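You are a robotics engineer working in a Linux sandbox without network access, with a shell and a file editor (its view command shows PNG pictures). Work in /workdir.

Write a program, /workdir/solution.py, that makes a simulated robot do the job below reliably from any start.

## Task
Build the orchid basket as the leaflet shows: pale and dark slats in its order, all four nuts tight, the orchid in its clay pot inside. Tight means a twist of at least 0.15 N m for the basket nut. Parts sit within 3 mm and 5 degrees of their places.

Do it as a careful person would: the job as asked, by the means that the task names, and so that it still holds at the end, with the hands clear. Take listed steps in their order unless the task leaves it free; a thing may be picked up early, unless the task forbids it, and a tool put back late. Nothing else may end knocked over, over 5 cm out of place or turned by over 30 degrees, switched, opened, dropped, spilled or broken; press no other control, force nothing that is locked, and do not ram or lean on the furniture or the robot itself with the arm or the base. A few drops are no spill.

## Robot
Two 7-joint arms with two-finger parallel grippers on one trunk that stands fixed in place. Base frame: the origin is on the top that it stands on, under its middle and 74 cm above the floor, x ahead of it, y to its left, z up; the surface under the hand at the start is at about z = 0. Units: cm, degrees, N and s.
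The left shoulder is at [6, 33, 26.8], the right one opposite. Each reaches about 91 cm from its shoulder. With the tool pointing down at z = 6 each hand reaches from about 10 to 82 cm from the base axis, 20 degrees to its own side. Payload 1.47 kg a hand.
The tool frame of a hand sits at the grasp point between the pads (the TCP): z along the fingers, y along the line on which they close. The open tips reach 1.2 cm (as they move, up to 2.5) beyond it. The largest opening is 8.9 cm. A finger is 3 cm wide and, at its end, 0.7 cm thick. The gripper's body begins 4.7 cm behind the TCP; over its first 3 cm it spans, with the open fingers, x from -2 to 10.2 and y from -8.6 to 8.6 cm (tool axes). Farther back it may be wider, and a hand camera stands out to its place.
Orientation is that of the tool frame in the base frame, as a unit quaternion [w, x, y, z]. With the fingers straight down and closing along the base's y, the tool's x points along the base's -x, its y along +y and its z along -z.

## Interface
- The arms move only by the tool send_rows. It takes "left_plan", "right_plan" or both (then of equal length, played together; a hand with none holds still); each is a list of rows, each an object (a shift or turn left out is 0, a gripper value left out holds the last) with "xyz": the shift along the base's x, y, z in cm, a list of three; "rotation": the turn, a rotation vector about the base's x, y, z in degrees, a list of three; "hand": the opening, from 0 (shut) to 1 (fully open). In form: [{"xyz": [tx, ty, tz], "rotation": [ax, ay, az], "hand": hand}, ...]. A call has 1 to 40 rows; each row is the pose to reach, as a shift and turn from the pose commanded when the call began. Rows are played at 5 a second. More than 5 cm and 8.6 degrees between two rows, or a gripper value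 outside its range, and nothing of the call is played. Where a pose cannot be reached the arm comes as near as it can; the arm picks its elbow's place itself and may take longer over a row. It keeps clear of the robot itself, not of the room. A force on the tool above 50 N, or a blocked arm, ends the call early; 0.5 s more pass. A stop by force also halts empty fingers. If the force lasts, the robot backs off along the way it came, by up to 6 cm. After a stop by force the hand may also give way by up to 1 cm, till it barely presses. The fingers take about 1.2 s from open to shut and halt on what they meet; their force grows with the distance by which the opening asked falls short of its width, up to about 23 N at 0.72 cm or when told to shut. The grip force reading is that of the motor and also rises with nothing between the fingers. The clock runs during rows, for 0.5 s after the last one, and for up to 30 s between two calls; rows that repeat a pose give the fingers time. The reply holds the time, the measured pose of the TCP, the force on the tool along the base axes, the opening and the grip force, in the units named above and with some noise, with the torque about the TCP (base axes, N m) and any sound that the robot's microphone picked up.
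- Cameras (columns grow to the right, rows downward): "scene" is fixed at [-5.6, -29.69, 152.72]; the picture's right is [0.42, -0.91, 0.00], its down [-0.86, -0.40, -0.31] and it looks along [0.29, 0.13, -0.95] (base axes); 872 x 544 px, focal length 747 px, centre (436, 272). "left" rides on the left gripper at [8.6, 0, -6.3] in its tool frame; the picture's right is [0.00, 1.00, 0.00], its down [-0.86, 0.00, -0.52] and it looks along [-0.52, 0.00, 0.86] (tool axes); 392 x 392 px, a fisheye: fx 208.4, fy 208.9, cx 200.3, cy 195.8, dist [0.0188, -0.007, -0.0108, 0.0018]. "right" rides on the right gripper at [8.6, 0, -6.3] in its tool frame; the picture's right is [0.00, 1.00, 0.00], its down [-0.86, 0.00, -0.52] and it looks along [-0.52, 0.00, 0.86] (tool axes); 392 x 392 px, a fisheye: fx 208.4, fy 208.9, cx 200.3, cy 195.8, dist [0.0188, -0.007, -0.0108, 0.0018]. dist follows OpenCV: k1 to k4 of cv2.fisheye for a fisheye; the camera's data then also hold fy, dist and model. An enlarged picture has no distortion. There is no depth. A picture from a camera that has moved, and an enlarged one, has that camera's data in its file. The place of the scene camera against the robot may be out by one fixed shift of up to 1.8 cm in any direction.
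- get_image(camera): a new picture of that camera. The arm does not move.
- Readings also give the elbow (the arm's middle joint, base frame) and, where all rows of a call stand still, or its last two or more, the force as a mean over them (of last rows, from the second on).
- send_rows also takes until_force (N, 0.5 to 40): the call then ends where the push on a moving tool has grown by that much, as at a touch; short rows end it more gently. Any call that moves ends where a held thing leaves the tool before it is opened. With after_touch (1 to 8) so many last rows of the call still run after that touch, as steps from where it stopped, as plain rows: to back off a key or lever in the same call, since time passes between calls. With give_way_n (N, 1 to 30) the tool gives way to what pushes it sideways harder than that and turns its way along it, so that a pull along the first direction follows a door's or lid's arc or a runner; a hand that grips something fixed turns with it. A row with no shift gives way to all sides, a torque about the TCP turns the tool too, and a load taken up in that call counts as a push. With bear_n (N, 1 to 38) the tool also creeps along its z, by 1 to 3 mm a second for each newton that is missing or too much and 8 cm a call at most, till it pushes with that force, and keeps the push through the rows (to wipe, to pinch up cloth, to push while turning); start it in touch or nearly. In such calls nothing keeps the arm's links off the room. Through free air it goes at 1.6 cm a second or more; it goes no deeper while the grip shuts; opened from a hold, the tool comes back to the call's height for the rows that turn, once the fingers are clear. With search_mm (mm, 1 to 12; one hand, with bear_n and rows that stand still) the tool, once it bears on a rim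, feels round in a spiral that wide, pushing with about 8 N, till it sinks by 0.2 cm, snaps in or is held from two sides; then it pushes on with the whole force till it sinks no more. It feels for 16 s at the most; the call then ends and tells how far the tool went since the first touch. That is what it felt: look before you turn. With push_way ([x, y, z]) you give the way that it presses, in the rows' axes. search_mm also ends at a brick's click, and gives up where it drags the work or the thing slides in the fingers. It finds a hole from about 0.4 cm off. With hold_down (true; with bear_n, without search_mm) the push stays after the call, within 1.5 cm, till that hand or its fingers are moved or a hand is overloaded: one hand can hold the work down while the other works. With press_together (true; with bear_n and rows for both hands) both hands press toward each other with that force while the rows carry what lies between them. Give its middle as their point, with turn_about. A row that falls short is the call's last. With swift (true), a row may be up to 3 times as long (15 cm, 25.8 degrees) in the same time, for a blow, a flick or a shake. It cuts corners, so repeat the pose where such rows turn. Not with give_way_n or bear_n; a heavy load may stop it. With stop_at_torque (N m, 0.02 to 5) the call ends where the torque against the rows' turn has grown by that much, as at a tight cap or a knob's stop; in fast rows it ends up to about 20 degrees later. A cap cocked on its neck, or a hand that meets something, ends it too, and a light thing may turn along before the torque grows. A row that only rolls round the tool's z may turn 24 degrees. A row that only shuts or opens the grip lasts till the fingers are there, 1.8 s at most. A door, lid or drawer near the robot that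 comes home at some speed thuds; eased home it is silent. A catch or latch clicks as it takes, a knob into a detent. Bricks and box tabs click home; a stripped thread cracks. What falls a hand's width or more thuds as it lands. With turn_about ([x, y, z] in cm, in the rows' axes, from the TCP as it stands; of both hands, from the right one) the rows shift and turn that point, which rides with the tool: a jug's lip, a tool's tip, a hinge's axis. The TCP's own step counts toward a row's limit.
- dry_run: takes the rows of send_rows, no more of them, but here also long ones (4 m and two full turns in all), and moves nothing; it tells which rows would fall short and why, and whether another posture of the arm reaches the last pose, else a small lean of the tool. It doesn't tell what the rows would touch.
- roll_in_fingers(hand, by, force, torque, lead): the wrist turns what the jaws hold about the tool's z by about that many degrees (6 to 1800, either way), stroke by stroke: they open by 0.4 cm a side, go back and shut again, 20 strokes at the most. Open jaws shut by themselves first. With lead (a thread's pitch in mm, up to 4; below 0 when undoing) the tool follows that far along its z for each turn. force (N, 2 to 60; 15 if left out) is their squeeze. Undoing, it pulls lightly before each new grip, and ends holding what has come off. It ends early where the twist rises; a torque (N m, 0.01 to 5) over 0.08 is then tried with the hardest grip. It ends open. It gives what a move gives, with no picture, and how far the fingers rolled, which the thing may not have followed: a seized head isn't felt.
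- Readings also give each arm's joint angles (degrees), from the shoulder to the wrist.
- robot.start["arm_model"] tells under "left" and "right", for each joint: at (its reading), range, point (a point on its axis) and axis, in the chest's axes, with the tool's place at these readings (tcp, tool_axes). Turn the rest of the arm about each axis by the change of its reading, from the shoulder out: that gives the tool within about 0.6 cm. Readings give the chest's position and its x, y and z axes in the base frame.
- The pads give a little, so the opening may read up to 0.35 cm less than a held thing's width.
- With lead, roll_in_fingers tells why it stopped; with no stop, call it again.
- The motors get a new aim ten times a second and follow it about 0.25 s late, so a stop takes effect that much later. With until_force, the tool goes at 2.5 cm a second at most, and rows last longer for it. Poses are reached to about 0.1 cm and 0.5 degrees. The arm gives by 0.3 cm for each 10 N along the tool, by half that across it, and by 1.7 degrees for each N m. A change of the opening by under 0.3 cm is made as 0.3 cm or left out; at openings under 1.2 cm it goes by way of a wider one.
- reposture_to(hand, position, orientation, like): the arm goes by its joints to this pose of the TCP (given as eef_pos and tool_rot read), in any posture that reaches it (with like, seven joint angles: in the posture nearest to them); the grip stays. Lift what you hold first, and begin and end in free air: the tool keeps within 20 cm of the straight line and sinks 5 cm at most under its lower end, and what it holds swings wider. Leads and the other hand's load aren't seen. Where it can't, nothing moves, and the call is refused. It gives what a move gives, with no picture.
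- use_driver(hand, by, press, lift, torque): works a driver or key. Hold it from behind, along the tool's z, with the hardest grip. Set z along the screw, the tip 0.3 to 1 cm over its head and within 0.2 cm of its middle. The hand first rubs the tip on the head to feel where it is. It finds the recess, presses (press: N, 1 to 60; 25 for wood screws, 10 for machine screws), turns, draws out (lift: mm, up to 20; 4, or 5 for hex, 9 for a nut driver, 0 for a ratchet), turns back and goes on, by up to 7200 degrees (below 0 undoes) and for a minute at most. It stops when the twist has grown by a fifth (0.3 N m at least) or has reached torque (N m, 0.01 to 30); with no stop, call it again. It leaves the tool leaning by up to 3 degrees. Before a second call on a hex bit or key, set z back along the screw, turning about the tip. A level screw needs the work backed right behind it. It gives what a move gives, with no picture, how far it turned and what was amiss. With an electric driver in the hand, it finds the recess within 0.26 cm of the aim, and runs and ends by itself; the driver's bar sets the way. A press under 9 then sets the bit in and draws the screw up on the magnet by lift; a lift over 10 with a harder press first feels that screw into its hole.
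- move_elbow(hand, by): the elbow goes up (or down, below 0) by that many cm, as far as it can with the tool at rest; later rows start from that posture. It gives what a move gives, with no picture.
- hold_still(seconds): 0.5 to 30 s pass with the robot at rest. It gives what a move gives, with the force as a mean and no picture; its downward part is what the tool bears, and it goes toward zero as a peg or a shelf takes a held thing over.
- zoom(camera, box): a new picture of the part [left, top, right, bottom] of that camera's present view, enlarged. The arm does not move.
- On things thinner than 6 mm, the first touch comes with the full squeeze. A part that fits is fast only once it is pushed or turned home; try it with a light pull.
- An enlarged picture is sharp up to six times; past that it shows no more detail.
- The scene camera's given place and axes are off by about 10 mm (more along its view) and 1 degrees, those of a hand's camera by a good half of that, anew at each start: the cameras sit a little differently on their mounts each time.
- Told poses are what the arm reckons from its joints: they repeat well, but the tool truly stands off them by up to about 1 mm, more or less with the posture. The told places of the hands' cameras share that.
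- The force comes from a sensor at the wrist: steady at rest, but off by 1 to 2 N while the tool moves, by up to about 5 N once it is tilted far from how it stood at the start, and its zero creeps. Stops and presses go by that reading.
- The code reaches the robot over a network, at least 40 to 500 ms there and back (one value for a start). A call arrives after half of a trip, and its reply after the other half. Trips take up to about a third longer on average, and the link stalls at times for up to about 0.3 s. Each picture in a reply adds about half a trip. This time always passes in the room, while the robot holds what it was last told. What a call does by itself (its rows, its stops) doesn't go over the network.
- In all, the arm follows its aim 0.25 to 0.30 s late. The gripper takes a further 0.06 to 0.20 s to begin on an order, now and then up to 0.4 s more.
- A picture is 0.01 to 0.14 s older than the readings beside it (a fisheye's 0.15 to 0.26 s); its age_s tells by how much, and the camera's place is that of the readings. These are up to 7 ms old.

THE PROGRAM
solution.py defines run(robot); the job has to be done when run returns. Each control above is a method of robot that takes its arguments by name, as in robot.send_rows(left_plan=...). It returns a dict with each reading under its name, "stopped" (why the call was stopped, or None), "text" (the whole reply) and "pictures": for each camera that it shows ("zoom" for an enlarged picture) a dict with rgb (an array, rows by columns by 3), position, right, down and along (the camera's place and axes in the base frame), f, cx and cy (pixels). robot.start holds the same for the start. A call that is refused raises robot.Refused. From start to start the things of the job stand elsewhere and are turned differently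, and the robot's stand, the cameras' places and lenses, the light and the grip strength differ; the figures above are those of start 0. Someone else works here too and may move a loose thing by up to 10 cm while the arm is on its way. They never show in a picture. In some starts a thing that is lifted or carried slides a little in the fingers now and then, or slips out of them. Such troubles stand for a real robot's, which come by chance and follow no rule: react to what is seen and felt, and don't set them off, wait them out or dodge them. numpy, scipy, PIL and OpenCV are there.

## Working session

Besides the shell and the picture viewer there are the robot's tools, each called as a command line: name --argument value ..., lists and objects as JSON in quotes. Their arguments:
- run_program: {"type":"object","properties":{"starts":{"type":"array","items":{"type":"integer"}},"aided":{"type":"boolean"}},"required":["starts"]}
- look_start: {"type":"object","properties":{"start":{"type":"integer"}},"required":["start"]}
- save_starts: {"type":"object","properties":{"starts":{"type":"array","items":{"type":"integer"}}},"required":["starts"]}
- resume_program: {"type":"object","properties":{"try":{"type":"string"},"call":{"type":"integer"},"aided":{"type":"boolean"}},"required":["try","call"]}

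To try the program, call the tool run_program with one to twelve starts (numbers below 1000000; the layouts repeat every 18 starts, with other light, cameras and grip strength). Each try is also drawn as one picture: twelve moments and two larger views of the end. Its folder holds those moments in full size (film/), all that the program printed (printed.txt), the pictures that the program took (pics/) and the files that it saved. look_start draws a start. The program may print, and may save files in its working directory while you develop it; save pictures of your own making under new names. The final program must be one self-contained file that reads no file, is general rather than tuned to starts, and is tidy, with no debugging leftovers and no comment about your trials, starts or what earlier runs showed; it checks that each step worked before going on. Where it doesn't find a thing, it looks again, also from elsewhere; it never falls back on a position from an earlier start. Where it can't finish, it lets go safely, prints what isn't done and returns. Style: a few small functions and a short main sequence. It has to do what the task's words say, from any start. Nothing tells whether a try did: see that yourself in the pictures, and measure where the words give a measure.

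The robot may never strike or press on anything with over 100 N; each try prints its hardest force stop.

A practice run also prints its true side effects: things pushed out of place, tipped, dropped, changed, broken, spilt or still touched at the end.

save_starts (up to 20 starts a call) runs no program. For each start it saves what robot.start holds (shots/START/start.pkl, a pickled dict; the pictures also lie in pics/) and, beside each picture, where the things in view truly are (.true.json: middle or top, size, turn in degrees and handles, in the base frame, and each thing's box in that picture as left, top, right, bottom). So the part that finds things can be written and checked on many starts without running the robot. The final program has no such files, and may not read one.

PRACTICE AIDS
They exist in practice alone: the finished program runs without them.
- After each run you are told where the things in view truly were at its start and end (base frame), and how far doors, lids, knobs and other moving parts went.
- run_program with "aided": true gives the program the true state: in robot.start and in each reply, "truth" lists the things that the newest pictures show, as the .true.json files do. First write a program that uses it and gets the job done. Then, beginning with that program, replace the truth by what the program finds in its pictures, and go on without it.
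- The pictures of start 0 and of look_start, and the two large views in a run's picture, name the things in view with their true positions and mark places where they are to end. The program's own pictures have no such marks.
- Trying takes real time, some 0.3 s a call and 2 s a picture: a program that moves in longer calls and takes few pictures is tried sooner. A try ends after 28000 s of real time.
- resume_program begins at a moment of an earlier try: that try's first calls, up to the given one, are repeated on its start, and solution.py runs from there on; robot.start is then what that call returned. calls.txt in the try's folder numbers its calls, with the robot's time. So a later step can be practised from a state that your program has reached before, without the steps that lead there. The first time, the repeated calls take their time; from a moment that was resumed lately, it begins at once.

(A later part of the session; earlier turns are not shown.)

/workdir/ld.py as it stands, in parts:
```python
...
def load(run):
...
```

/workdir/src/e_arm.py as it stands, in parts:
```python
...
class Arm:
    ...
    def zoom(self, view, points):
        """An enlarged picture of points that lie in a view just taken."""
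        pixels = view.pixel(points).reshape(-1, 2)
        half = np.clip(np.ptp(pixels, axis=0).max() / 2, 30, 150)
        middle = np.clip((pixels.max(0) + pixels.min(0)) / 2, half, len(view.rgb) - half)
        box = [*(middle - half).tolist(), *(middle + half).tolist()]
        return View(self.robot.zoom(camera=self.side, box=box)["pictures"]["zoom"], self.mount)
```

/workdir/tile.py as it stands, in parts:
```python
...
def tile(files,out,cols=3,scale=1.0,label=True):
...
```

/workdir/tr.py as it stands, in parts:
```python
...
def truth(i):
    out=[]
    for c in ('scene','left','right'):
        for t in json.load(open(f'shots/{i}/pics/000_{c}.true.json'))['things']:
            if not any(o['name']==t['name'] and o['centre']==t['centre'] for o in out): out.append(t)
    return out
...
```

```bash
cd /workdir && cat src/g_job.py dev.py ld.py exp7.py mk.sh tile.py tr.py
```

```text
# ---------------------------------------------------------------- fetching parts

@dataclass
class Errand:
    """Which arm takes which part, how, and where it can bring it to without letting go."""
    cost: float
    arm: Arm
    thing: Thing
    hold: Pose
    goal: Thing


def holds_for(kind):
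    grasp = GRASPS[kind]
    for offset, lean, yaw in product(grasp.offsets, grasp.leans, (0, 180) if kind == "orchid" else (0,)):
        tilt = np.sin(np.radians(lean))
        yield Pose(np.array([offset - 2 * tilt, 0, grasp.height + 1.2 * abs(tilt)]), yaw, lean)


class Hands:
    """Both arms, of which one works at a time."""

    def __init__(self, robot):
        readings = dict(robot.start)
        self.arms = [Arm(robot, side, readings) for side in ("left", "right")]
        self.table = Table(self.arms)
        self.missed = []
        for arm in self.arms:
            if arm.side in robot.start["pictures"]:
                self.table.take_in(View(robot.start["pictures"][arm.side], arm.mount))

    def use(self, arm):
        for other in self.arms:
            if other is not arm and not other.is_at(self.table.rest_pose(other), 3):
                other.swing(self.table.rest_pose(other))
        return arm

    def survey(self, round_number=0):
        """Looks over the whole table; each round does so from other places."""
        shift, yaw = (0, 7, -5)[round_number % 3], (0, 25, -25)[round_number % 3]
        for arm in self.arms:
            self.use(arm)
            rows = [30 + shift, 49 + shift / 2]
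            for y in np.arange(9.0 + shift, 75, 21):
                limit = arm.outward * self.table.sides[arm.outward > 0] - 16
                for x in rows:
                    pose = Pose(np.array([x, arm.outward * min(y, limit), 35]), yaw)
                    if arm.reaches(pose) and arm.swing(pose):
                        self.table.take_in(arm.look())
                if y > arm.outward * self.table.sides[arm.outward > 0] - 24:
                    break
                rows.reverse()

    def calibrate(self, arm):
        """Finds how an arm's camera sits by looking at the slats from five poses."""
        slats = np.array([thing.place for thing in self.table.things if thing.kind in LAYERS]).reshape(-1, 3)
        obstacles, sites = self.table.obstacles(), []
        for site in grid((36, arm.shoulder[1]), 15, 33, 3, 0).reshape(-1, 3):
            azimuth = bearing(site - arm.shoulder)
            poses = [Pose(at_height(site, z), azimuth + arm.outward * twist)
                     for twist, z in ((-60, 17), (30, 26), (30, 16), (30, 9), (120, 17))]
            sites.append((ramp(gap(slats, site), 20, 8).sum(), poses))
        tries = 0
        for _, poses in sorted(sites, key=lambda site: -site[0]):
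            if tries < 3 and all(self.table.effort(arm, pose, "pale", obstacles) < 2.8 for pose in poses):
                views, tries = [], tries + 1
                for pose in poses:
                    if abs(wrap(pose.yaw - self.use(arm).pose.yaw)) > 2 or gap(pose.place, arm.pose.place) > 1:
                        arm.swing(pose.at(TRAVEL), SLAT_GRASP.opening)
                    arm.move(pose, 0.5, rest=2, until_force=4.0)
                    views.append(arm.look())
                mount = fit_mount(views)
                if mount is not None:
                    arm.mount = mount
                    return
        raise Failed(f"the {arm.side} camera could not be calibrated")

    def delivery(self, arm, hold, goals, obstacles):
        """The least effort with which a part in this hold gets to one of the goals, and that goal."""
        if abs(hold.place[0]) > 3.2 or abs(hold.lean) > (15 if goals[0].kind in LAYERS else 6):
            return np.inf, None
        efforts = [self.table.effort(arm, goal.hand(hold), goal.kind, obstacles) + goal.score for goal in goals]
        return min(efforts), goals[np.argmin(efforts)] if min(efforts) < np.inf else None

    def errand(self, things, goals):
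        """The easiest way to take one of these things; parts that lie in the basket's way go first."""
        best = Errand(np.inf, None, None, None, None)
        around = self.table.obstacles([self.table.basket, *things])
        nearby = {thing: self.table.obstacles([thing]) for thing in things}
        for arm, hold in product(self.arms, holds_for(goals[0].kind)):
            effort, goal = self.delivery(arm, hold, goals, around)
            base = min(effort, 10) + 0.35 * abs(hold.place[0]) + 0.15 * abs(hold.lean)
            for thing in things:
                cost = base + 0.6 * min(gap(thing.place, self.table.basket.place), 22)
                for turned in thing.turned() if cost < best.cost else []:
                    pose = turned.hand(hold)
                    misses = sum(2 + 4 * (abs(wrap(pose.yaw - old.yaw)) + abs(pose.lean - old.lean) < 10)
                                 for old in self.missed if gap(old.place, pose.place) < 4)
                    total = cost + misses + self.table.effort(arm, pose, thing.kind, nearby[thing])
                    best = Errand(total, arm, turned, hold, goal) if total < best.cost else best
        return best

    def pick(self, errand):
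        """Measures a part from close by and lifts it. True if it is in the hand."""
        arm, grasp, pose = errand.arm, GRASPS[errand.thing.kind], errand.thing.hand(errand.hold)
        start = pose.drawn_to(pose.place[2] + 7.5)
        if arm.swing(pose.drawn_to(TRAVEL), grasp.opening) and arm.move(start, 0.5, rest=2, until_force=4.0):
            thing = measure(arm.look(), errand.thing)
            if thing is not None:
                pose = thing.hand(errand.hold)
                if arm.settle(pose.drawn_to(start.place[2] - 1)) and arm.feel(pose) and arm.is_at(pose, 0.4):
                    arm.grip(0)
                    if arm.holds(thing.kind):
                        self.table.things = [old for old in self.table.things if gap(old.place, thing.place) > 1.5]
                    else:
                        arm.grip(grasp.opening)
        arm.rise(grasp.travel)
        note("   pick", errand.thing.kind, arm.side, pose.place, "yaw", wrap(pose.yaw), "tw", arm.twist(pose), "hold", errand.hold.place[0], errand.hold.lean, "cost", errand.cost, "w", arm.width, errand.goal is not None)
        if not arm.holds(errand.thing.kind):
            self.missed.append(pose)
        return arm.holds(errand.thing.kind)

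    def set_aside(self, errand, goals):
        """Puts a held part down on a free spot from which it can be brought to a goal."""
        arm, kind = errand.arm, errand.thing.kind
        obstacles = self.table.obstacles()
        spots = grid((36, np.mean(self.table.sides)), 16, 44, 2, 0).reshape(-1, 3)
        spots = [Thing(kind, spot, yaw) for spot in spots for yaw in (0, 45, 90, 135)]
        room = [gap(surface(spot)[::4, None], obstacles[gap(obstacles, spot.place) < 16]).min(initial=6.0) for spot in spots]
        for number in np.argsort([gap(spot.place, goals[0].place) / 30 - free for spot, free in zip(spots, room)])[:400]:
            efforts = {spot: self.table.effort(arm, spot.hand(errand.hold), kind, obstacles) for spot in spots[number].turned()}
            spot = min(efforts, key=efforts.get)
            if room[number] > 2 and efforts[spot] < 5 and self.errand([spot], goals).goal is not None:
                pose = spot.hand(errand.hold)
                note("   aside", spot.place, spot.yaw, room[number])
                if arm.swing(pose.drawn_to(GRASPS[kind].travel)) and arm.holds(kind):
                    arm.feel(pose.drawn_to(pose.place[2] - 0.3))
                    arm.grip(GRASPS[kind].opening)
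                    self.table.things.append(spot)
                return
        raise Failed(f"no free spot to put the {kind} part down on")

    def fetch(self, goals):
        """Picks up a part for one of these places, passing it on over the table where that is needed."""
        kind, surveys = goals[0].kind, 0
        for _ in range(12):
            errand = self.errand(self.table.of_kind(kind), goals)
            if errand.arm is None:
                surveys += 1
                if surveys > 3:
                    break
                self.survey(surveys)
                continue
            arm = self.use(errand.arm)
            arm.swing(errand.thing.hand(errand.hold).drawn_to(GRASPS[kind].travel), GRASPS[kind].opening)
            found = self.table.take_in(arm.look())
            errand = self.errand([thing for thing in found if thing.kind == kind and gap(thing.place, errand.thing.place) < 2.5], goals)
            if errand.arm is None:
                note("   not there")
                self.missed.append(arm.pose.drawn_to(GRASPS[kind].height))
            elif self.use(errand.arm) and self.pick(errand):
                if errand.goal is not None:
                    return errand
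                self.set_aside(errand, goals)
        raise Failed(f"no {kind} part could be picked up")

    def locate_basket(self, arm, pose, corners=CORNERS):
        """Measures the basket from above its middle, with the hand turned and as high as in pose."""
        for back, aside in ((4.5, 0), (1.5, 1.5), (7.5, -1.5)):
            basket = self.table.basket
            arm.swing(replace(pose, place=Thing("", basket.place, pose.yaw).point(-back, aside, pose.place[2])))
            view = arm.look()
            close = arm.zoom(view, basket.box(ROD_OFFSET + 2, ROD_TOP)[1::2])
            rough = find_rods(close, basket)
            exact = fit_rods(close, rough, corners)
            note("   basket", rough.place[:2], rough.score, exact.place[:2], exact.yaw, exact.score)
            if exact.score > 0.55:
                self.table.basket = exact
                return
            for moved in Plan(view).baskets(self.table.stack):
                self.table.basket = replace(moved, yaw=basket.yaw + wrap(moved.yaw - basket.yaw, 90))
        raise Failed("the basket's rods are not to be seen")


# ---------------------------------------------------------------- the steps of the leaflet

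def slat_place(basket, layer, side):
    frame = replace(basket, yaw=basket.yaw + 90 * (layer % 2))
    return Thing(LAYERS[layer], frame.point(0, side * ROD_OFFSET, FLOOR_TOP + layer * SLAT_HEIGHT), frame.yaw, 0.0)


def nearest_turn(place, yaw):
    return min(place.turned(), key=lambda turned: abs(wrap(turned.yaw - yaw)))


def study_floor(hands):
    basket = hands.table.basket
    arm = hands.use(min(hands.arms, key=lambda arm: abs(gap(arm.shoulder, basket.place) - 40)))
    azimuth = bearing(basket.place - arm.shoulder)
    hands.locate_basket(arm, Pose(at_height(basket.place, TRAVEL), azimuth + wrap(basket.yaw - azimuth, 90)))
    hands.table.basket = along_grain(arm.look(), hands.table.basket)


def seat_pot(hands):
    for _ in range(4):
        errand = hands.fetch(Thing("pot", at_height(hands.table.basket.place, FLOOR_TOP), 0.0, 0.0).turned())
        arm = errand.arm
        hands.locate_basket(arm, errand.goal.hand(errand.hold).at(GRASPS["pot"].travel))
        pose = replace(errand.goal, place=at_height(hands.table.basket.place, FLOOR_TOP)).hand(errand.hold)
        arm.swing(pose.at(GRASPS["pot"].travel))
        arm.feel(pose.at(pose.place[2] + 2))
        arm.settle(pose.at(pose.place[2] + 1.5))
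        arm.look()
        arm.feel(pose.at(pose.place[2] - 0.6), 0.25)
        note("   pot seated", arm.pose.place - pose.place)
        arm.grip(GRASPS["pot"].opening)
        arm.rise(TRAVEL)
        return


def thread_slat(hands, errand, layer, side):
    """Brings a held slat over its two rods and down them. False if it was lost on the way."""
    arm, hold = errand.arm, errand.hold
    for nudge in ((0, 0), (0, 0), (0.1, 0), (-0.1, 0), (0, 0.1), (0, -0.1)):
        hands.locate_basket(arm, errand.goal.hand(hold).at(TRAVEL))
        place = nearest_turn(slat_place(hands.table.basket, layer, side), errand.goal.yaw)
        above = replace(place, place=place.point(*nudge, ROD_TOP + 0.7))
        if arm.holds(place.kind):
            arm.swing(above.hand(hold).at(TRAVEL))
            arm.feel(replace(above, place=above.place + UP).hand(hold))
        if not arm.holds(place.kind):
            return False
        arm.settle(replace(above, place=above.place + UP).hand(hold))
        values, share = fit_held_slat(arm.look(), replace(above, place=above.place + UP * (1 + SLAT_HEIGHT)))
        note("   held", values[:3] - above.place - UP * (1 + SLAT_HEIGHT), values[3] - above.yaw, values[4], share)
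        if share > 0.5:
            level = Rotation.from_rotvec(-values[4] * heading(values[3] + 90), degrees=True)
            hand = Pose(values[:3] + level.apply(arm.pose.place - values[:3]), arm.pose.yaw, arm.pose.lean + values[4])
            hold = Thing(place.kind, values[:3] - UP * SLAT_HEIGHT, values[3]).hold(hand)
        arm.settle(above.hand(hold))
        seat = place.hand(hold).place[2]
        arm.feel(arm.pose.at(max(seat - 0.5, 8.7)))
        note("   low", arm.pose.place[2], "seat", seat)
        if arm.pose.place[2] < max(seat, 8.7) + 0.45 or not arm.holds(place.kind):
            arm.grip(SLAT_WIDTH + 0.6)
            arm.move(arm.pose.at(TRAVEL), 3.0, rest=2)
            arm.look()
            return True
        arm.move(arm.pose.at(TRAVEL), 3.0)
    raise Failed("a slat does not go onto its rods")


def lay_slat(hands, layer, side):
    for _ in range(4):
        errand = hands.fetch(slat_place(hands.table.basket, layer, side).turned())
        if thread_slat(hands, errand, layer, side):
            hands.table.stack = FLOOR_TOP + (layer + 1) * SLAT_HEIGHT
            return
    raise Failed("a slat keeps slipping out of the hand")


def run(robot):
    hands = Hands(robot)
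    DEV['hands'] = hands
    hands.survey()
    report(hands)
    for arm in hands.arms:
        hands.calibrate(arm)
    study_floor(hands)
    seat_pot(hands)
    for layer, side in product(range(len(LAYERS)), (-1, 1)):
        note("layer", layer, side)
        lay_slat(hands, layer, side)
    hands.use(None)
    dump(hands)

# ---- dev harness
import pickle, time
np.set_printoptions(precision=2, suppress=True, linewidth=170)
LOG=[]; EL=[]; DEV={}
TXT=open('notes.txt','w')
def note(*a):
    a=['%4d #%d'%(DEV.get('t',0),DEV['spy'].n),*[('%.2f'%x if isinstance(x,(float,np.floating)) else x) for x in a]]
    print(*a,file=TXT,flush=True)
    if not str(a[1]).startswith((' ','layer')): print(*a)
class Spy:
    def __init__(s,robot): s.robot=robot; s.start=robot.start; s.Refused=robot.Refused; s.n=0; s.last=dict(robot.start); DEV['spy']=s
    def __getattr__(s,name):
        def f(**kw):
            import inspect
            r=getattr(s.robot,name)(**kw); s.n+=1; s.last.update(r); DEV['t']=s.last['t']; EL.append((s.n,*s.last['left_elbow'],*s.last['left_eef_pos'],*s.last['left_joint angles']))
            for k,p in r['pictures'].items():
                fr=inspect.stack(0); side=kw['camera']
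                if side=='scene': continue
                arm=fr[1].frame.f_locals.get('self')
                q={a:b for a,b in p.items() if a!='rgb'}
                LOG.append(dict(q,file='%03d_%s.png'%(s.n,k),n=s.n,tag='/'.join(x.function for x in fr[2:4]),side=side,mount=getattr(arm,'mount',None),pos=s.last[side+'_eef_pos'],quat=s.last[side+'_tool_rot'],width=s.last[side+'_grip_width'],truth=r.get('truth'),dev=dict(DEV.get('info',{}))))
            if r['stopped'] and 'as much as was asked' not in r['stopped']: note('STOP',s.n,name,r['stopped'])
            return r
        return f
def save():
    pickle.dump(LOG,open('log.pkl','wb')); pickle.dump(EL,open('el.pkl','wb')); TXT.close()
    h=DEV.get('hands'); print('max elbow y',max(e[2] for e in EL),'side',h and h.table.sides[1],'cpu',time.process_time())
def show(a,tag=''):
    p=a.pose; note(tag,'#%d'%DEV['spy'].n,a.side,p.place,'yaw %.1f lean %.1f tw %.0f'%(p.yaw,p.lean,a.twist(p)),'el',a.read('elbow'),'F',a.read('force'),'w',a.width)
def true(name,near):
    T=[t for t in DEV['spy'].last['truth']+DEV['spy'].start['truth'] if name in t['name']]
    t=min(T,key=lambda t:gap(t['centre'],near)); return Thing(name,np.array(t['centre']),t['yaw'])
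def scene_zoom(robot,P,half):
    v=View(robot.start['pictures']['scene'],np.zeros(6)) if 'scene' in robot.start['pictures'] else View(robot.get_image(camera='scene')['pictures']['scene'],np.zeros(6))
    q=v.pixel(np.array(P,float)); h=half*v.focal[0]/((np.array(P)-v.eye)@v.axes[:,2])
    return robot.zoom(camera='scene',box=np.clip([q[0]-h*1.6,q[1]-h,q[0]+h*1.6,q[1]+h],0,[872,544,872,544]).tolist())
def nearest_yaw(a,c,y,period=180): az=bearing(c-a.shoulder); return az+wrap(y-az,period)
_run=globals().get('run')
def run(robot):
    robot=Spy(robot)
    try: (globals().get('main') or _run)(robot)
    finally: save()
def report(h):
    T=h.table; note('survey',{k:len(T.of_kind(k)) for k in GRASPS},'sides',np.array(T.sides),'leaflet',np.min(T.leaflet,0)[:2] if T.leaflet else None,np.max(T.leaflet,0)[:2] if T.leaflet else None,'basket',T.basket and (T.basket.place[:2],float(T.basket.yaw)),[(t.kind,t.place[:2],float(t.yaw)) for t in T.things if t.kind in('pot','orchid','nut')])
def dump(h):
    T=h.table; f=lambda t:(t.kind,t.place.tolist(),float(t.yaw),float(t.score))
    S=dict(things=[f(t) for t in T.things],basket=f(T.basket),leaflet=[list(map(float,e)) for e in T.leaflet],sides=list(map(float,T.sides)),stack=T.stack,mounts=[a.mount.tolist() for a in h.arms])
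    open('state.txt','w').write(repr(S))
import glob,pickle,cv2,numpy as np
def lib():
    g={}; exec(''.join(open(f).read() for f in sorted(glob.glob('src/*.py'))),g); g['note']=print; return g
def load(run):
    run=glob.glob('runs/%s*'%run)[0]
    L=pickle.load(open(run+'/log.pkl','rb'))
    F=[f for f in sorted(glob.glob(run+'/pics/*.png'),key=lambda f:int(f.split('/')[-1].split('_')[0])) if '/000_' not in f]
    k=0
    for l in L:
        import json
        while k<len(F):
            f=F[k]; k+=1
            j=f[:-3]+'json'
            try: J=json.load(open(j))
            except Exception: continue
            if np.allclose(J['position'],l['position'],atol=.03) and abs(J['f']-l['f'])<.5: break
        l['file']=f; l['rgb']=cv2.imread(f)[...,::-1]
    return L
np.set_printoptions(precision=2, suppress=True, linewidth=170)
def at(L,*ns): return [min(L,key=lambda l:abs(l['n']-n)) for n in ns]
def draw(v,P=None,s=2,crop=None,g=1.0):
    im=cv2.resize((255*(v.rgb[...,::-1]/255)**g).astype(np.uint8),None,fx=s,fy=s,interpolation=cv2.INTER_CUBIC)
    if P is not None:
        for q in v.pixel(P).reshape(-1,2): cv2.circle(im,tuple(np.round((q+.5)*s-.5).astype(int).tolist()),1,(0,0,255),-1)
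    if crop: im=im[int(crop[1]*s):int(crop[3]*s),int(crop[0]*s):int(crop[2]*s)]
    return im
def links(arm,angles):
    M=arm.robot.start['arm_model'][arm.side]; chest=np.array(arm.robot.start['chest position'])
    turns=Rotation.from_rotvec(np.array(M['axis'])*(np.array(angles)-M['at'])[:,None],degrees=True).as_matrix()
    turn,shift,points,axes=np.eye(3),chest,[],[]
    for point,axis,own in zip(np.array(M['point']),np.array(M['axis']),turns):
        points.append(turn@point+shift); axes.append(turn@axis); turn=turn@own; shift=points[-1]-turn@point
    return points,axes,turn@M['tcp']+shift,turn@np.array(M['tool_axes']).T
def posture(arm,pose,limit,sw=0):
    az=bearing(pose.place-arm.shoulder); goal=pose.turn.as_matrix()
    plain=np.array([-az,-15,0,130,0,70,arm.outward*arm.twist(pose)],float)
    def res(q):
        P,A,t,R=links(arm,q)
        out=max(arm.outward*P[3][1],arm.outward*(P[3]+8*A[3])[1])+5
        return np.r_[t-pose.place,30*(R-goal).ravel(),(q[2]-sw)*.003,.1*max(out-limit,0)]
    f=least_squares(res,plain); return f.x,f.cost
def rep(arm,pose,like):
    t=DEV['t']
    try: r=arm.call('reposture_to',hand=arm.side,position=pose.place.tolist(),orientation=np.roll(pose.turn.as_quat(),1).tolist(),like=np.array(like).tolist())
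    except Exception as e: note('refused',pose.place,str(e)[:200]); return False
    note('rep',arm.side,pose.place,'%.1fs'%(DEV['t']-t),'like',np.round(like),'got',arm.read('joint angles').round(0),'el',arm.read('elbow'),'err',arm.pose.place-pose.place,r['stopped']); return True
def dry(arm,poses):
    h=arm.pose; rows=[{'xyz':(p.place-h.place).tolist(),'rotation':(p.turn*arm.turn.inv()).as_rotvec(degrees=True).tolist()} for p in poses]
    return arm.robot.dry_run(**{arm.side+'_plan':rows})['text']
def main(robot):
    rd=dict(robot.start); L,R=Arm(robot,'left',rd),Arm(robot,'right',rd); DEV['t']=0
    print(robot.start['arm_model']['right']['axis'],robot.start['arm_model']['right']['at'])
    for p in (Pose(np.array([31.,33,34]),0),Pose(np.array([24.,12,25]),-110),Pose(np.array([40.,-10,25]),80),Pose(np.array([31.,33,34]),0)):
        if p.place[1]==12: R.swing(Pose(np.array([19.,-54,34]),-58))
        q,c=posture(L,p,48); rep(L,p,q)
    for az,tw in((-40,0),(-40,90),(-40,-90)):
        R.swing(Pose(at_height(R.shoulder+26*heading(az),25),az+tw))
        for z in(25,14,8.7,2.7):
            note(az,tw,z,dry(R,[Pose(at_height(R.shoulder+r*heading(az),z),az+tw) for r in np.arange(26,9,-1.)])[:330])
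    for park in(Pose(np.array([19.,-54,34]),-58),Pose(np.array([8.,-70,34]),-87)):
        R.swing(park); L.swing(Pose(np.array([20.,-8,25]),-70))
        for y in(-190,-160,-120,-70,-20,20,60):
            note('left',y,dry(L,[Pose(np.array([20.,-8,25]),(y-70)/2),Pose(np.array([20.,-8,25]),y),Pose(np.array([18.,-18,25]),y)]+[Pose(np.array([16.7,-23.9,z]),y) for z in(25,20,16,13)])[:300])
#!/bin/bash
cat src/[a-z]_*.py dev.py $1 > solution.py; python3 -m py_compile solution.py
import sys,cv2,numpy as np
def tile(files,out,cols=3,scale=1.0,label=True):
    ims=[]
    for f in files:
        im=cv2.imread(f) if isinstance(f,str) else f
        if scale!=1: im=cv2.resize(im,None,fx=scale,fy=scale,interpolation=cv2.INTER_CUBIC if scale>1 else cv2.INTER_AREA)
        im=im.copy()
        if label and isinstance(f,str): cv2.putText(im,f.split('/')[-1][:-4],(3,12),0,0.4,(0,0,255),1)
        ims.append(im)
    h=max(i.shape[0] for i in ims); w=max(i.shape[1] for i in ims)
    rows=(len(ims)+cols-1)//cols
    M=np.zeros((rows*h,cols*w,3),np.uint8)
    for k,i in enumerate(ims): M[k//cols*h:k//cols*h+i.shape[0],k%cols*w:k%cols*w+i.shape[1]]=i
    cv2.imwrite(out,M)
if __name__=='__main__':
    tile(sys.argv[3:],'v/t.png',int(sys.argv[1]),float(sys.argv[2]))
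import json,numpy as np
def truth(i):
    out=[]
    for c in ('scene','left','right'):
        for t in json.load(open(f'shots/{i}/pics/000_{c}.true.json'))['things']:
            if not any(o['name']==t['name'] and o['centre']==t['centre'] for o in out): out.append(t)
    return out
if __name__=='__main__':
  for i in range(18):
    T=truth(i)
    print('---',i, {n:sum(t['name']==n for t in T) for n in set(t['name'] for t in T)})
    for t in T:
        if 'slat' not in t['name']: print('  ',{k:v for k,v in t.items() if k not in('box','tilt')})
    s=np.array([t['centre'][:2] for t in T if 'slat' in t['name']]); print('   slats',s.min(0),s.max(0))
```

View /workdir/start0/pics/000_scene.png

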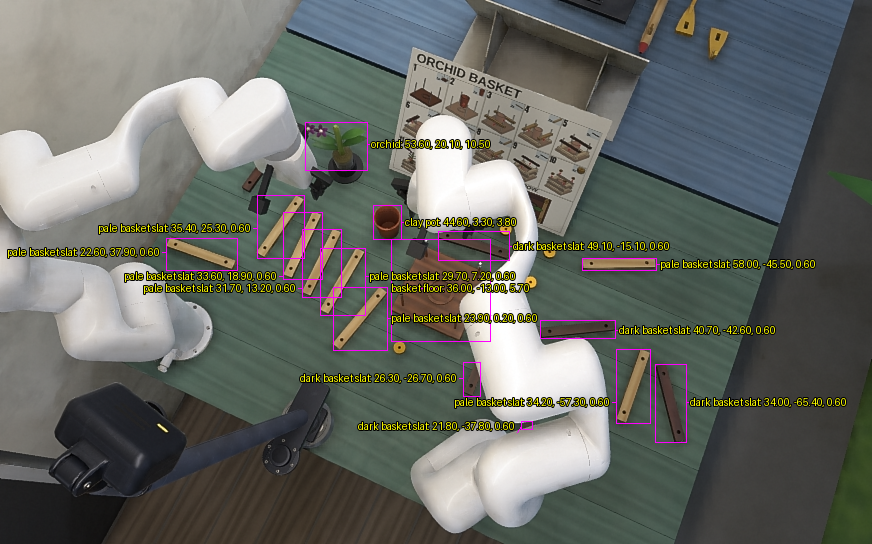

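```bash
cd /workdir && tail -n 40 runs/014_start5/notes.txt; python3 - <<'E'
from tr import truth
for i in range(18):
    T=truth(i)
    print(i,{n:sum(t['name']==n for t in T) for n in sorted(set(t['name'] for t in T))})
E
ls runs/003_start0/pics runs/004_start12/pics; cat runs/015_start4/printed.txt | head -5
```

```text
 686 #313 layer 4 1
 717 #326    pick pale left [31.13 19.08  2.7 ] yaw 23.01 tw 51.98 hold 0.00 0.00 cost 14.66 w 2.00 True
 720 #329    basket [ 36.09 -13.02] 0.55 [ 36.02 -13.  ] 90.02 0.93
 730 #334    held [ 0.04  0.   -0.08] 0.08 -0.12 0.82
 735 #336    low 9.34 seat 9.37
 738 #339 layer 5 -1
 764 #348    pick pale left [39.92 26.36  2.95] yaw 4.93 tw 15.99 hold -0.42 12.00 cost 16.17 w 2.00 True
 767 #351    basket [ 36.02 -13.2 ] 0.48 [ 36.04 -13.1 ] 90.01 0.94
 774 #355    held [-0.06 -0.03  0.  ] 0.34 0.89 0.90
 779 #357    low 10.58 seat 10.65
 783 #360 layer 5 1
 810 #370    pick pale right [ 33.13 -51.68   2.7 ] yaw 2.36 tw 36.89 hold 0.00 0.00 cost 17.00 w 2.00 True
 813 #373    basket [ 35.84 -13.1 ] 0.44 [ 35.86 -13.03] 90.10 0.82
 821 #377    held [-0.05  0.07 -0.01] -0.24 -0.20 0.82
 828 #381    low 10.31 seat 10.41
 831 #384 layer 6 -1
 856 #394    pick dark right [ 33.12 -47.58   2.7 ] yaw 1.01 tw 29.26 hold 0.00 0.00 cost 14.36 w 2.00 True
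 859 #397    basket [ 35.96 -13.13] 0.53 [ 35.97 -13.05] 90.17 0.91
 867 #401    held [-0.02  0.02 -0.07] -0.02 0.70 0.82
 875 #406    low 11.61 seat 11.72
 878 #409 layer 6 1
 901 #418    pick dark right [ 30.13 -42.27   2.7 ] yaw -1.40 tw 19.60 hold 2.80 0.00 cost 15.46 w 2.00 True
 904 #421    basket [ 35.97 -13.05] 0.53 [ 35.96 -13.06] 90.13 0.89
 912 #425    held [-0.08  0.2  -0.13] -0.05 0.35 0.70
 916 #428    low 14.09 seat 11.77
 919 #432    basket [ 35.96 -13.06] 0.54 [ 35.93 -13.08] 90.21 0.94
 929 #437    held [ 0.1  -0.2   0.04] 0.46 -0.20 0.68
 932 #439    low 14.55 seat 11.72
 935 #443    basket [ 36.03 -13.08] 0.54 [ 35.95 -13.06] 90.19 0.88
 943 #447    held [ 0.2 -0.1 -0.1] 2.07 1.32 0.70
 946 #450    low 14.88 seat 11.92
 950 #454    basket [ 35.95 -13.06] 0.53 [ 35.93 -13.04] 90.12 0.94
 957 #458    held [-0.04  0.25  0.17] -0.40 -1.85 0.60
 962 #461    low 14.34 seat 11.75
 965 #465    basket [ 35.93 -13.04] 0.53 [ 35.94 -13.05] 90.16 0.88
 973 #469    held [ 0.07 -0.08  0.01] 0.64 1.61 0.65
 980 #474    low 14.30 seat 11.83
 983 #478    basket [ 35.94 -13.05] 0.53 [ 35.95 -13.05] 90.15 0.90
 992 #483    held [ 0.03  0.   -0.05] 0.06 0.41 0.60
 997 #486    low 14.31 seat 11.87
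0 {'basket floor': 1, 'clay pot': 1, 'dark basket slat': 5, 'orchid': 1, 'pale basket slat': 8}
1 {'basket floor': 1, 'clay pot': 1, 'dark basket slat': 5, 'orchid': 1, 'pale basket slat': 8}
2 {'basket floor': 1, 'clay pot': 1, 'dark basket slat': 5, 'orchid': 1, 'pale basket slat': 8}
3 {'basket floor': 1, 'clay pot': 1, 'dark basket slat': 5, 'orchid': 1, 'pale basket slat': 8}
4 {'basket floor': 1, 'clay pot': 1, 'dark basket slat': 5, 'orchid': 1, 'pale basket slat': 8}
5 {'basket floor': 1, 'clay pot': 1, 'dark basket slat': 5, 'orchid': 1, 'pale basket slat': 8}
6 {'basket floor': 1, 'clay pot': 1, 'dark basket slat': 5, 'orchid': 1, 'pale basket slat': 8}
7 {'basket floor': 1, 'clay pot': 1, 'dark basket slat': 5, 'orchid': 1, 'pale basket slat': 8}
8 {'basket floor': 1, 'clay pot': 1, 'dark basket slat': 5, 'orchid': 1, 'pale basket slat': 8}
9 {'basket floor': 1, 'clay pot': 1, 'dark basket slat': 5, 'orchid': 1, 'pale basket slat': 8}
10 {'basket floor': 1, 'clay pot': 1, 'dark basket slat': 5, 'orchid': 1, 'pale basket slat': 8}
11 {'basket floor': 1, 'clay pot': 1, 'dark basket slat': 5, 'orchid': 1, 'pale basket slat': 8}
12 {'basket floor': 1, 'clay pot': 1, 'dark basket slat': 5, 'orchid': 1, 'pale basket slat': 8}
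13 {'basket floor': 1, 'clay pot': 1, 'dark basket slat': 5, 'orchid': 1, 'pale basket slat': 8}
14 {'basket floor': 1, 'clay pot': 1, 'dark basket slat': 5, 'orchid': 1, 'pale basket slat': 8}
15 {'basket floor': 1, 'clay pot': 1, 'dark basket slat': 5, 'orchid': 1, 'pale basket slat': 8}
16 {'basket floor': 1, 'clay pot': 1, 'dark basket slat': 5, 'orchid': 1, 'pale basket slat': 8}
17 {'basket floor': 1, 'clay pot': 1, 'dark basket slat': 5, 'orchid': 1, 'pale basket slat': 8}
runs/003_start0/pics:
000_left.json
000_left.png
000_right.json
000_right.png
000_scene.json
000_scene.png
001_zoom.json
001_zoom.png
003_zoom.json
003_zoom.png
004_zoom.json
004_zoom.png
005_zoom.json
005_zoom.png
006_zoom.json
006_zoom.png
007_right.json
007_right.png

runs/004_start12/pics:
000_left.json
000_left.png
000_right.json
000_right.png
000_scene.json
000_scene.png
002_zoom.json
002_zoom.png
003_zoom.json
003_zoom.png
004_zoom.json
004_zoom.png
005_zoom.json
005_zoom.png
[[0.0, 0.0, 1.0], [-0.9444, 0.3288, 0.0], [-0.2504, -0.7193, 0.648], [-0.5784, 0.6479, 0.4957], [0.7523, 0.6585, 0.017], [-0.6586, 0.7525, -0.0017], [0.0012, -0.0013, -1.0]] [70.8, -49.61, -40.6, 130.62, -29.82, 90.97, -138.79]
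   2 #1 STOP 1 reposture_to stopped (left hand): the arm was blocked (forearm on something outside); the commanded pose is now the measured one
   2 #1 rep left [31. 33. 34.] 2.1s like [  0. -45.   0. 135.  -0.  89.   0.] got [ 43. -30. -16. 126.  -6.  84. -96.] el [-0.61 41.2  54.59] err [  5.43 -12.7   -0.26] stopped (left hand): the arm was blocked (forearm on something outside); the commanded pose is now the measured one
   9 #4 rep left [24. 12. 25.] 1.8s like [ 20. -44.  23. 147.  16.  75. -77.] got [ 22. -44.  22. 147.  15.  75. -76.] el [-10.31  37.39  51.29] err [-0.04  0.    0.01] None
  15 #5 rep left [ 40. -10.  25.] 5.2s like [ 52.  14.  -0.  95.  -0.  70. 132.] got [ 50.  14.   2.  95.  -0.  70. 132.] el [13.8  23.5  53.89] err [-0.01  0.03  0.  ] None
```

```bash
cd /workdir && python3 - <<'E'
import cv2,numpy as np,json
from tile import tile
ims=[]
for i in range(18):
    im=cv2.imread(f'shots/{i}/pics/000_scene.png')
    ims.append(cv2.resize(im,None,fx=.5,fy=.5,interpolation=cv2.INTER_AREA))
tile(ims,'v/t.png',4,1)
E
```

```text
(no output)
```

View /workdir/v/t.png

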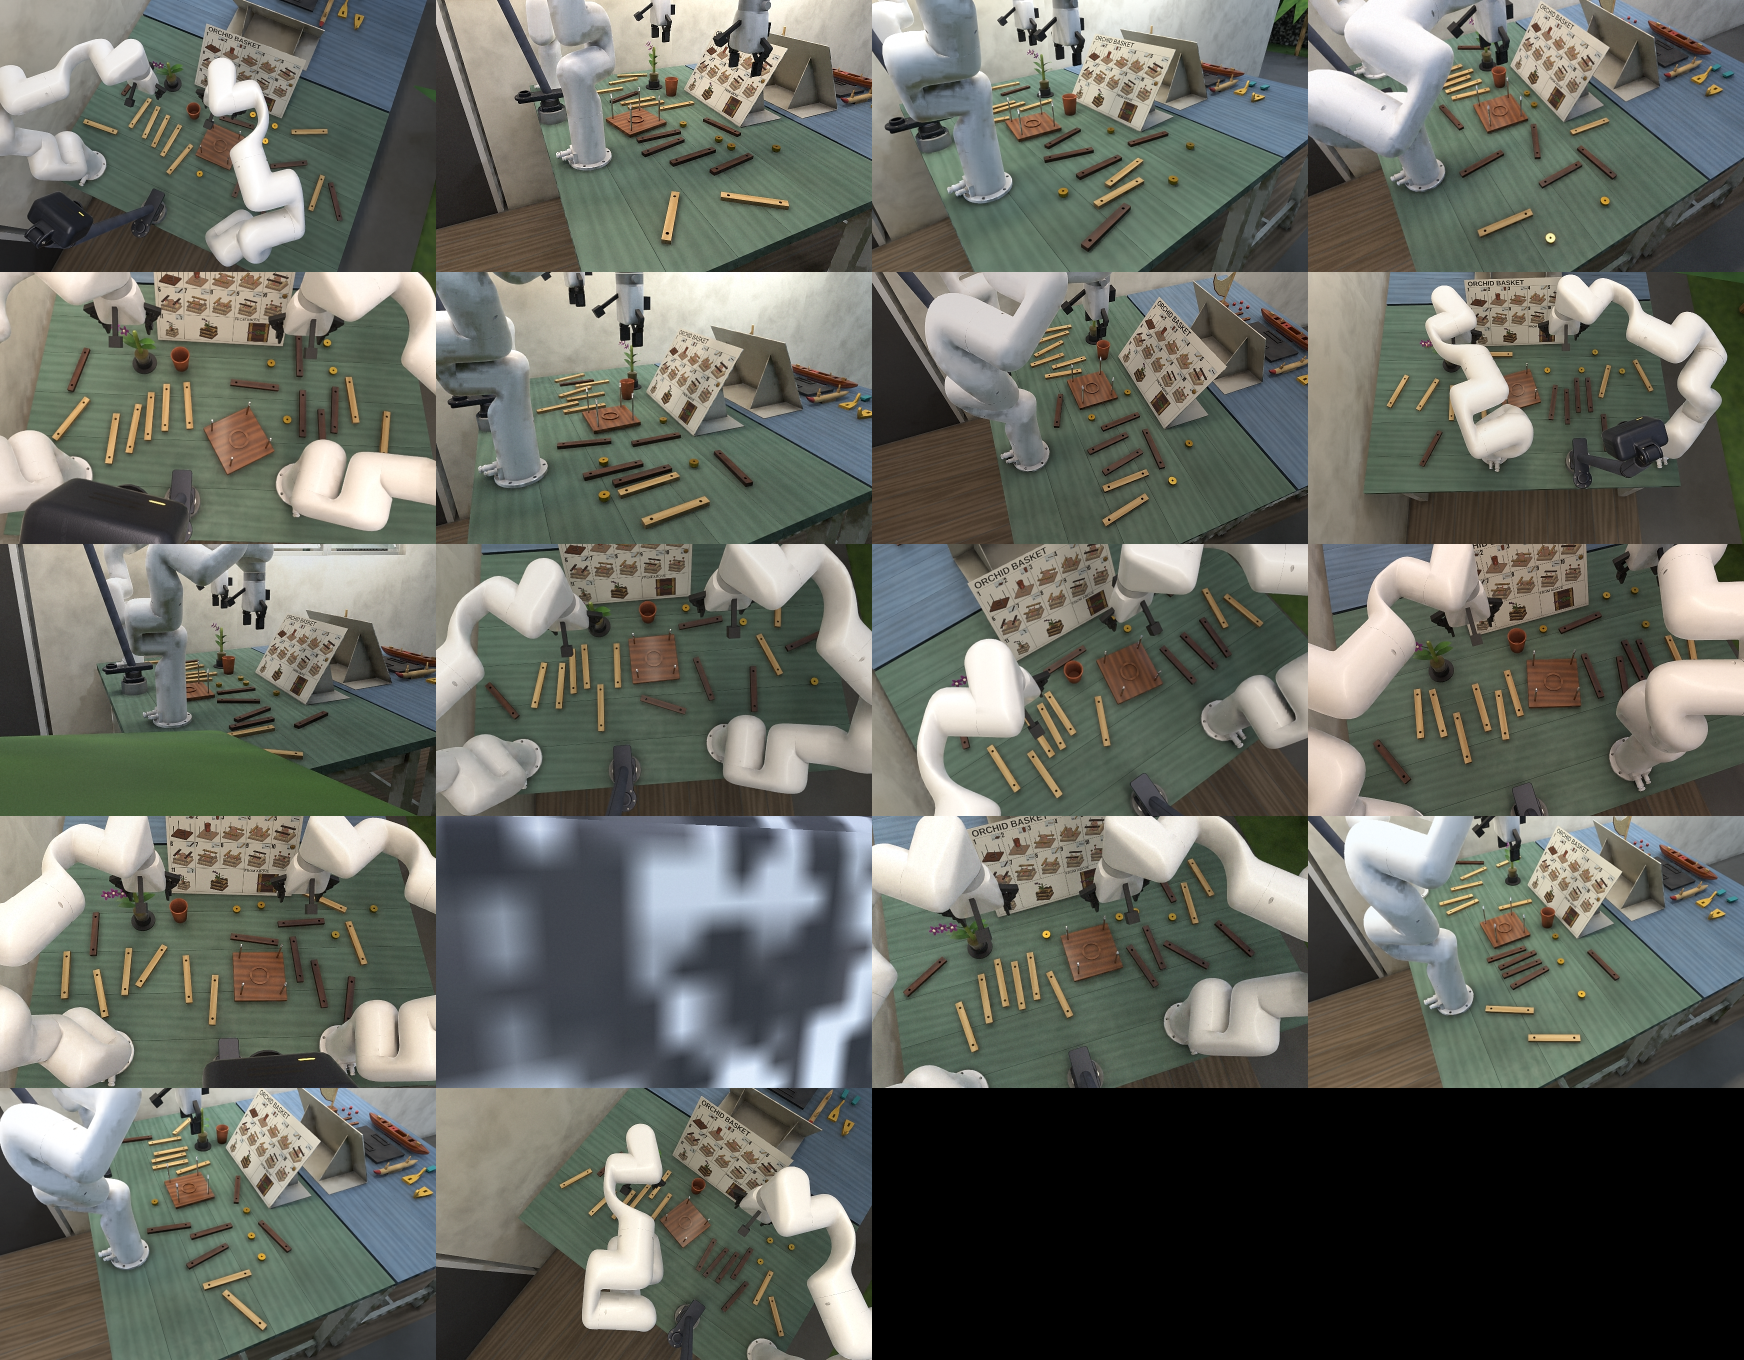

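```bash
cd /workdir && python3 - <<'E'
import cv2,glob
from tile import tile
for f in sorted(glob.glob('runs/003_start0/pics/*zoom.png')+glob.glob('runs/004_start12/pics/*zoom.png')): print(f,cv2.imread(f).shape)
tile(['runs/004_start12/pics/00%d_zoom.png'%k for k in (2,3,4,5)],'v/t.png',2,1)
E
```

```text
runs/003_start0/pics/001_zoom.png (544, 872, 3)
runs/003_start0/pics/003_zoom.png (392, 392, 3)
runs/003_start0/pics/004_zoom.png (392, 392, 3)
runs/003_start0/pics/005_zoom.png (392, 392, 3)
runs/003_start0/pics/006_zoom.png (392, 392, 3)
runs/004_start12/pics/002_zoom.png (544, 872, 3)
runs/004_start12/pics/003_zoom.png (544, 872, 3)
runs/004_start12/pics/004_zoom.png (544, 872, 3)
runs/004_start12/pics/005_zoom.png (544, 872, 3)
```

View /workdir/v/t.png

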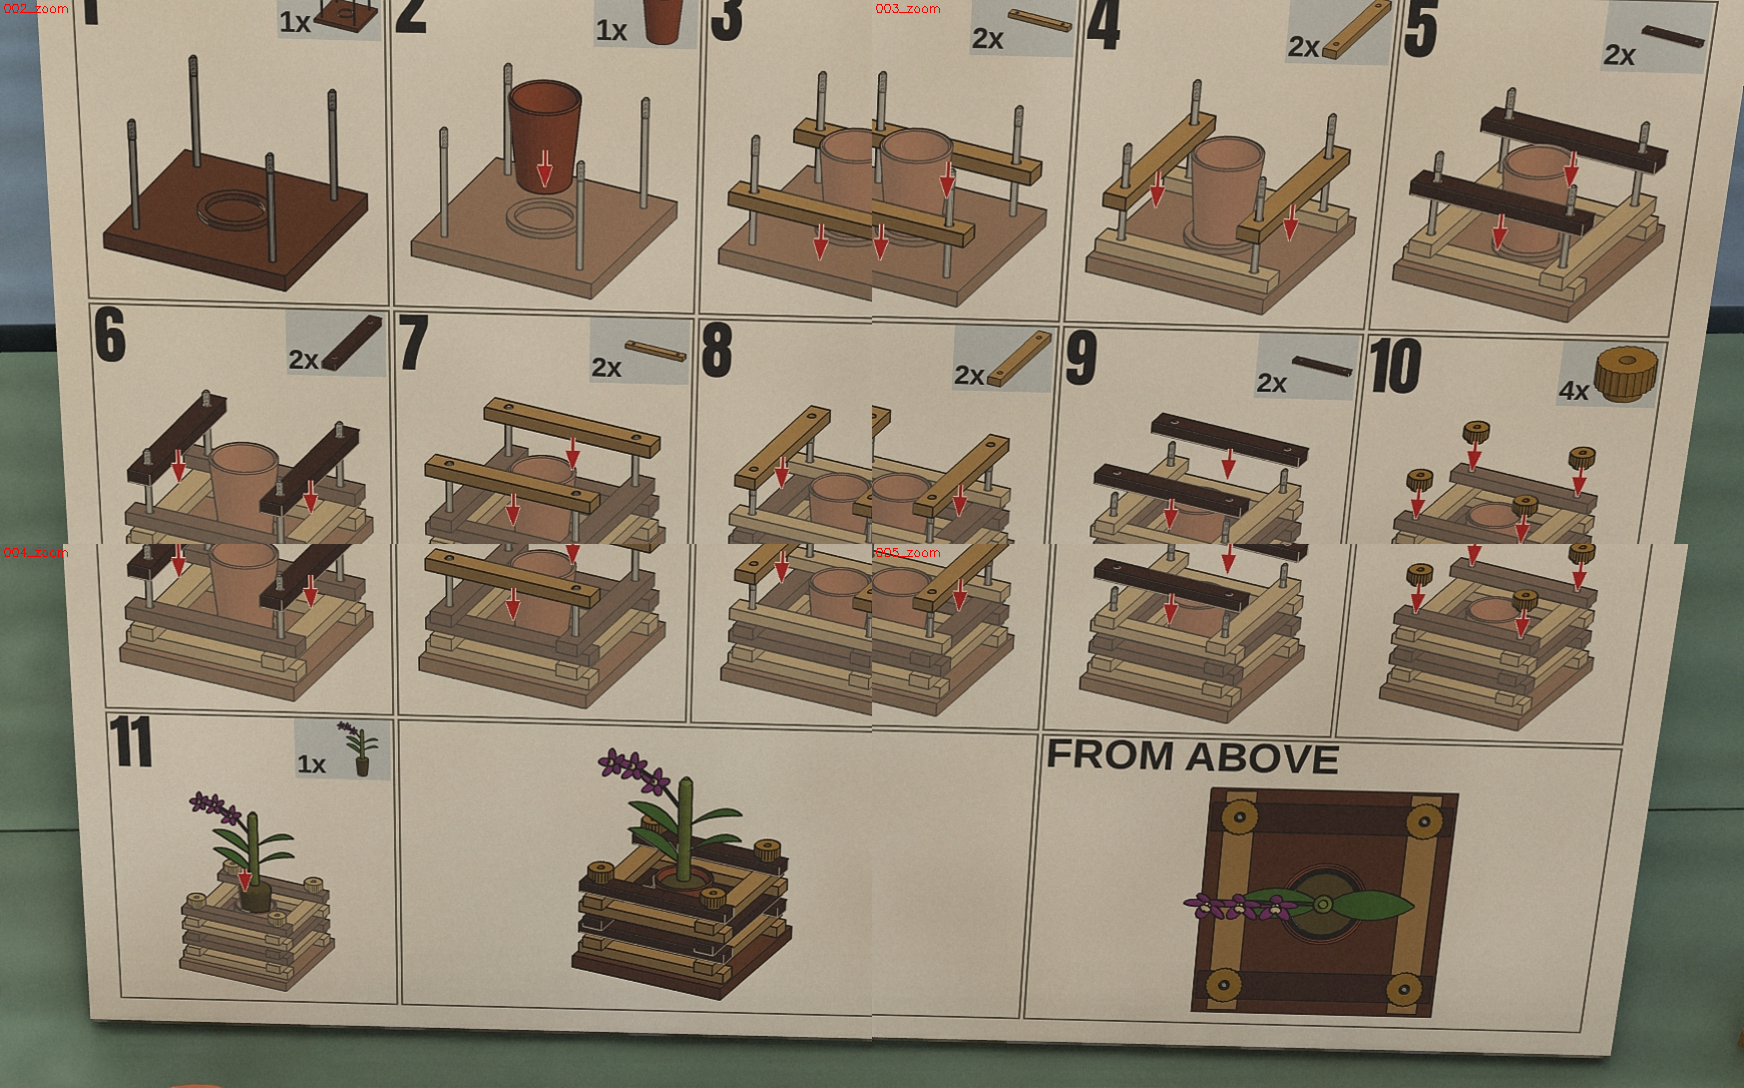

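```bash
cd /workdir && sed -n 404,412p runs/014_start5/calls.txt | cut -c1-160; head -12 runs/014_start5/notes.txt | cut -c1-600; python3 - <<'E'
import pickle
L=pickle.load(open('runs/014_start5/log.pkl','rb'))
for s in ('left','right'): print(s,[l for l in L if l['side']==s][-1]['mount'].round(4).tolist())
from tr import truth
print([t for t in truth(5) if 'slat' not in t['name']])
E
```

```text
404 871.4 s send_rows
405 872.7 s send_rows
406 875.1 s send_rows
407 876.2 s send_rows
408 878.3 s send_rows
409 878.4 s get_image
410 881.2 s send_rows
411 881.4 s get_image
412 886.0 s send_rows
  79 #28 survey {'pale': 8, 'dark': 6, 'nut': 4, 'pot': 1, 'orchid': 1} sides [-75.46  49.24] leaflet [ 55.66 -33.47] [57.92  4.57] basket (array([ 35.92, -13.39]), 0.0) [('orchid', array([56.38, 16.71]), 115.0), ('pot', array([49.13,  4.28]), 0.0), ('nut', array([ 52.  , -22.66]), 0.0), ('nut', array([ 26.21, -38.7 ]), 0.0), ('nut', array([ 22.27, -52.12]), 0.0), ('nut', array([ 47.52, -49.37]), 0.0)]
 115 #44 mount [ 0.35 -0.37  0.42 -0.64 -0.09 -0.08] 34 10 0.10
 161 #61 mount [-0.26  0.29 -0.04 -0.08 -0.3  -0.16] 34 9 0.09
 177 #66    basket [ 35.82 -13.09] 0.50 [ 35.86 -13.01] -0.03 0.86
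 177 #67 grain 5.85 3.55 -0.03
 190 #72    measure pot [48.7   4.67  7.5 ] 0.70
 202 #78    pick pot right [48.7   4.67  7.2 ] yaw 0.00 tw -41.43 hold 0.00 0.00 cost 14.36 w 5.72 True
 204 #81    basket [ 35.86 -13.11] 0.37 [ 35.88 -13.06] 90.04 0.56
 222 #89    pot seated [ 0.04 -0.    0.  ]
 225 #91 layer 0 -1
 249 #100    pick pale right [27.34 -0.39  2.7 ] yaw 1.83 tw -54.97 hold -2.80 0.00 cost 11.81 w 2.00 True
 251 #103    basket [ 35.98 -13.06] 0.54 [ 35.96 -13.04] 90.00 0.89
left [0.3528, -0.3728, 0.4226, -0.6368, -0.0934, -0.0786]
right [-0.2603, 0.2874, -0.0436, -0.0824, -0.3004, -0.1584]
[{'name': 'basket floor', 'centre': [36.0, -13.0, 5.7], 'size': [16.0, 16.0, 11.4], 'yaw': -90.0, 'tilt': 0, 'foot_top_z': [0.0, 11.4], 'box': [292, 220, 410, 325]}, {'name': 'clay pot', 'centre': [48.9, 4.6, 3.8], 'size': [5.8, 5.8, 7.5], 'yaw': -85.0, 'tilt': 0, 'foot_top_z': [0.0, 7.5], 'box': [368, 213, 397, 256]}, {'name': 'orchid', 'centre': [55.4, 17.7, 10.5], 'size': [15.0, 4.5, 20.0], 'yaw': -75.0, 'tilt': 0, 'foot_top_z': [0.5, 20.5], 'box': [365, 138, 409, 218]}]
```

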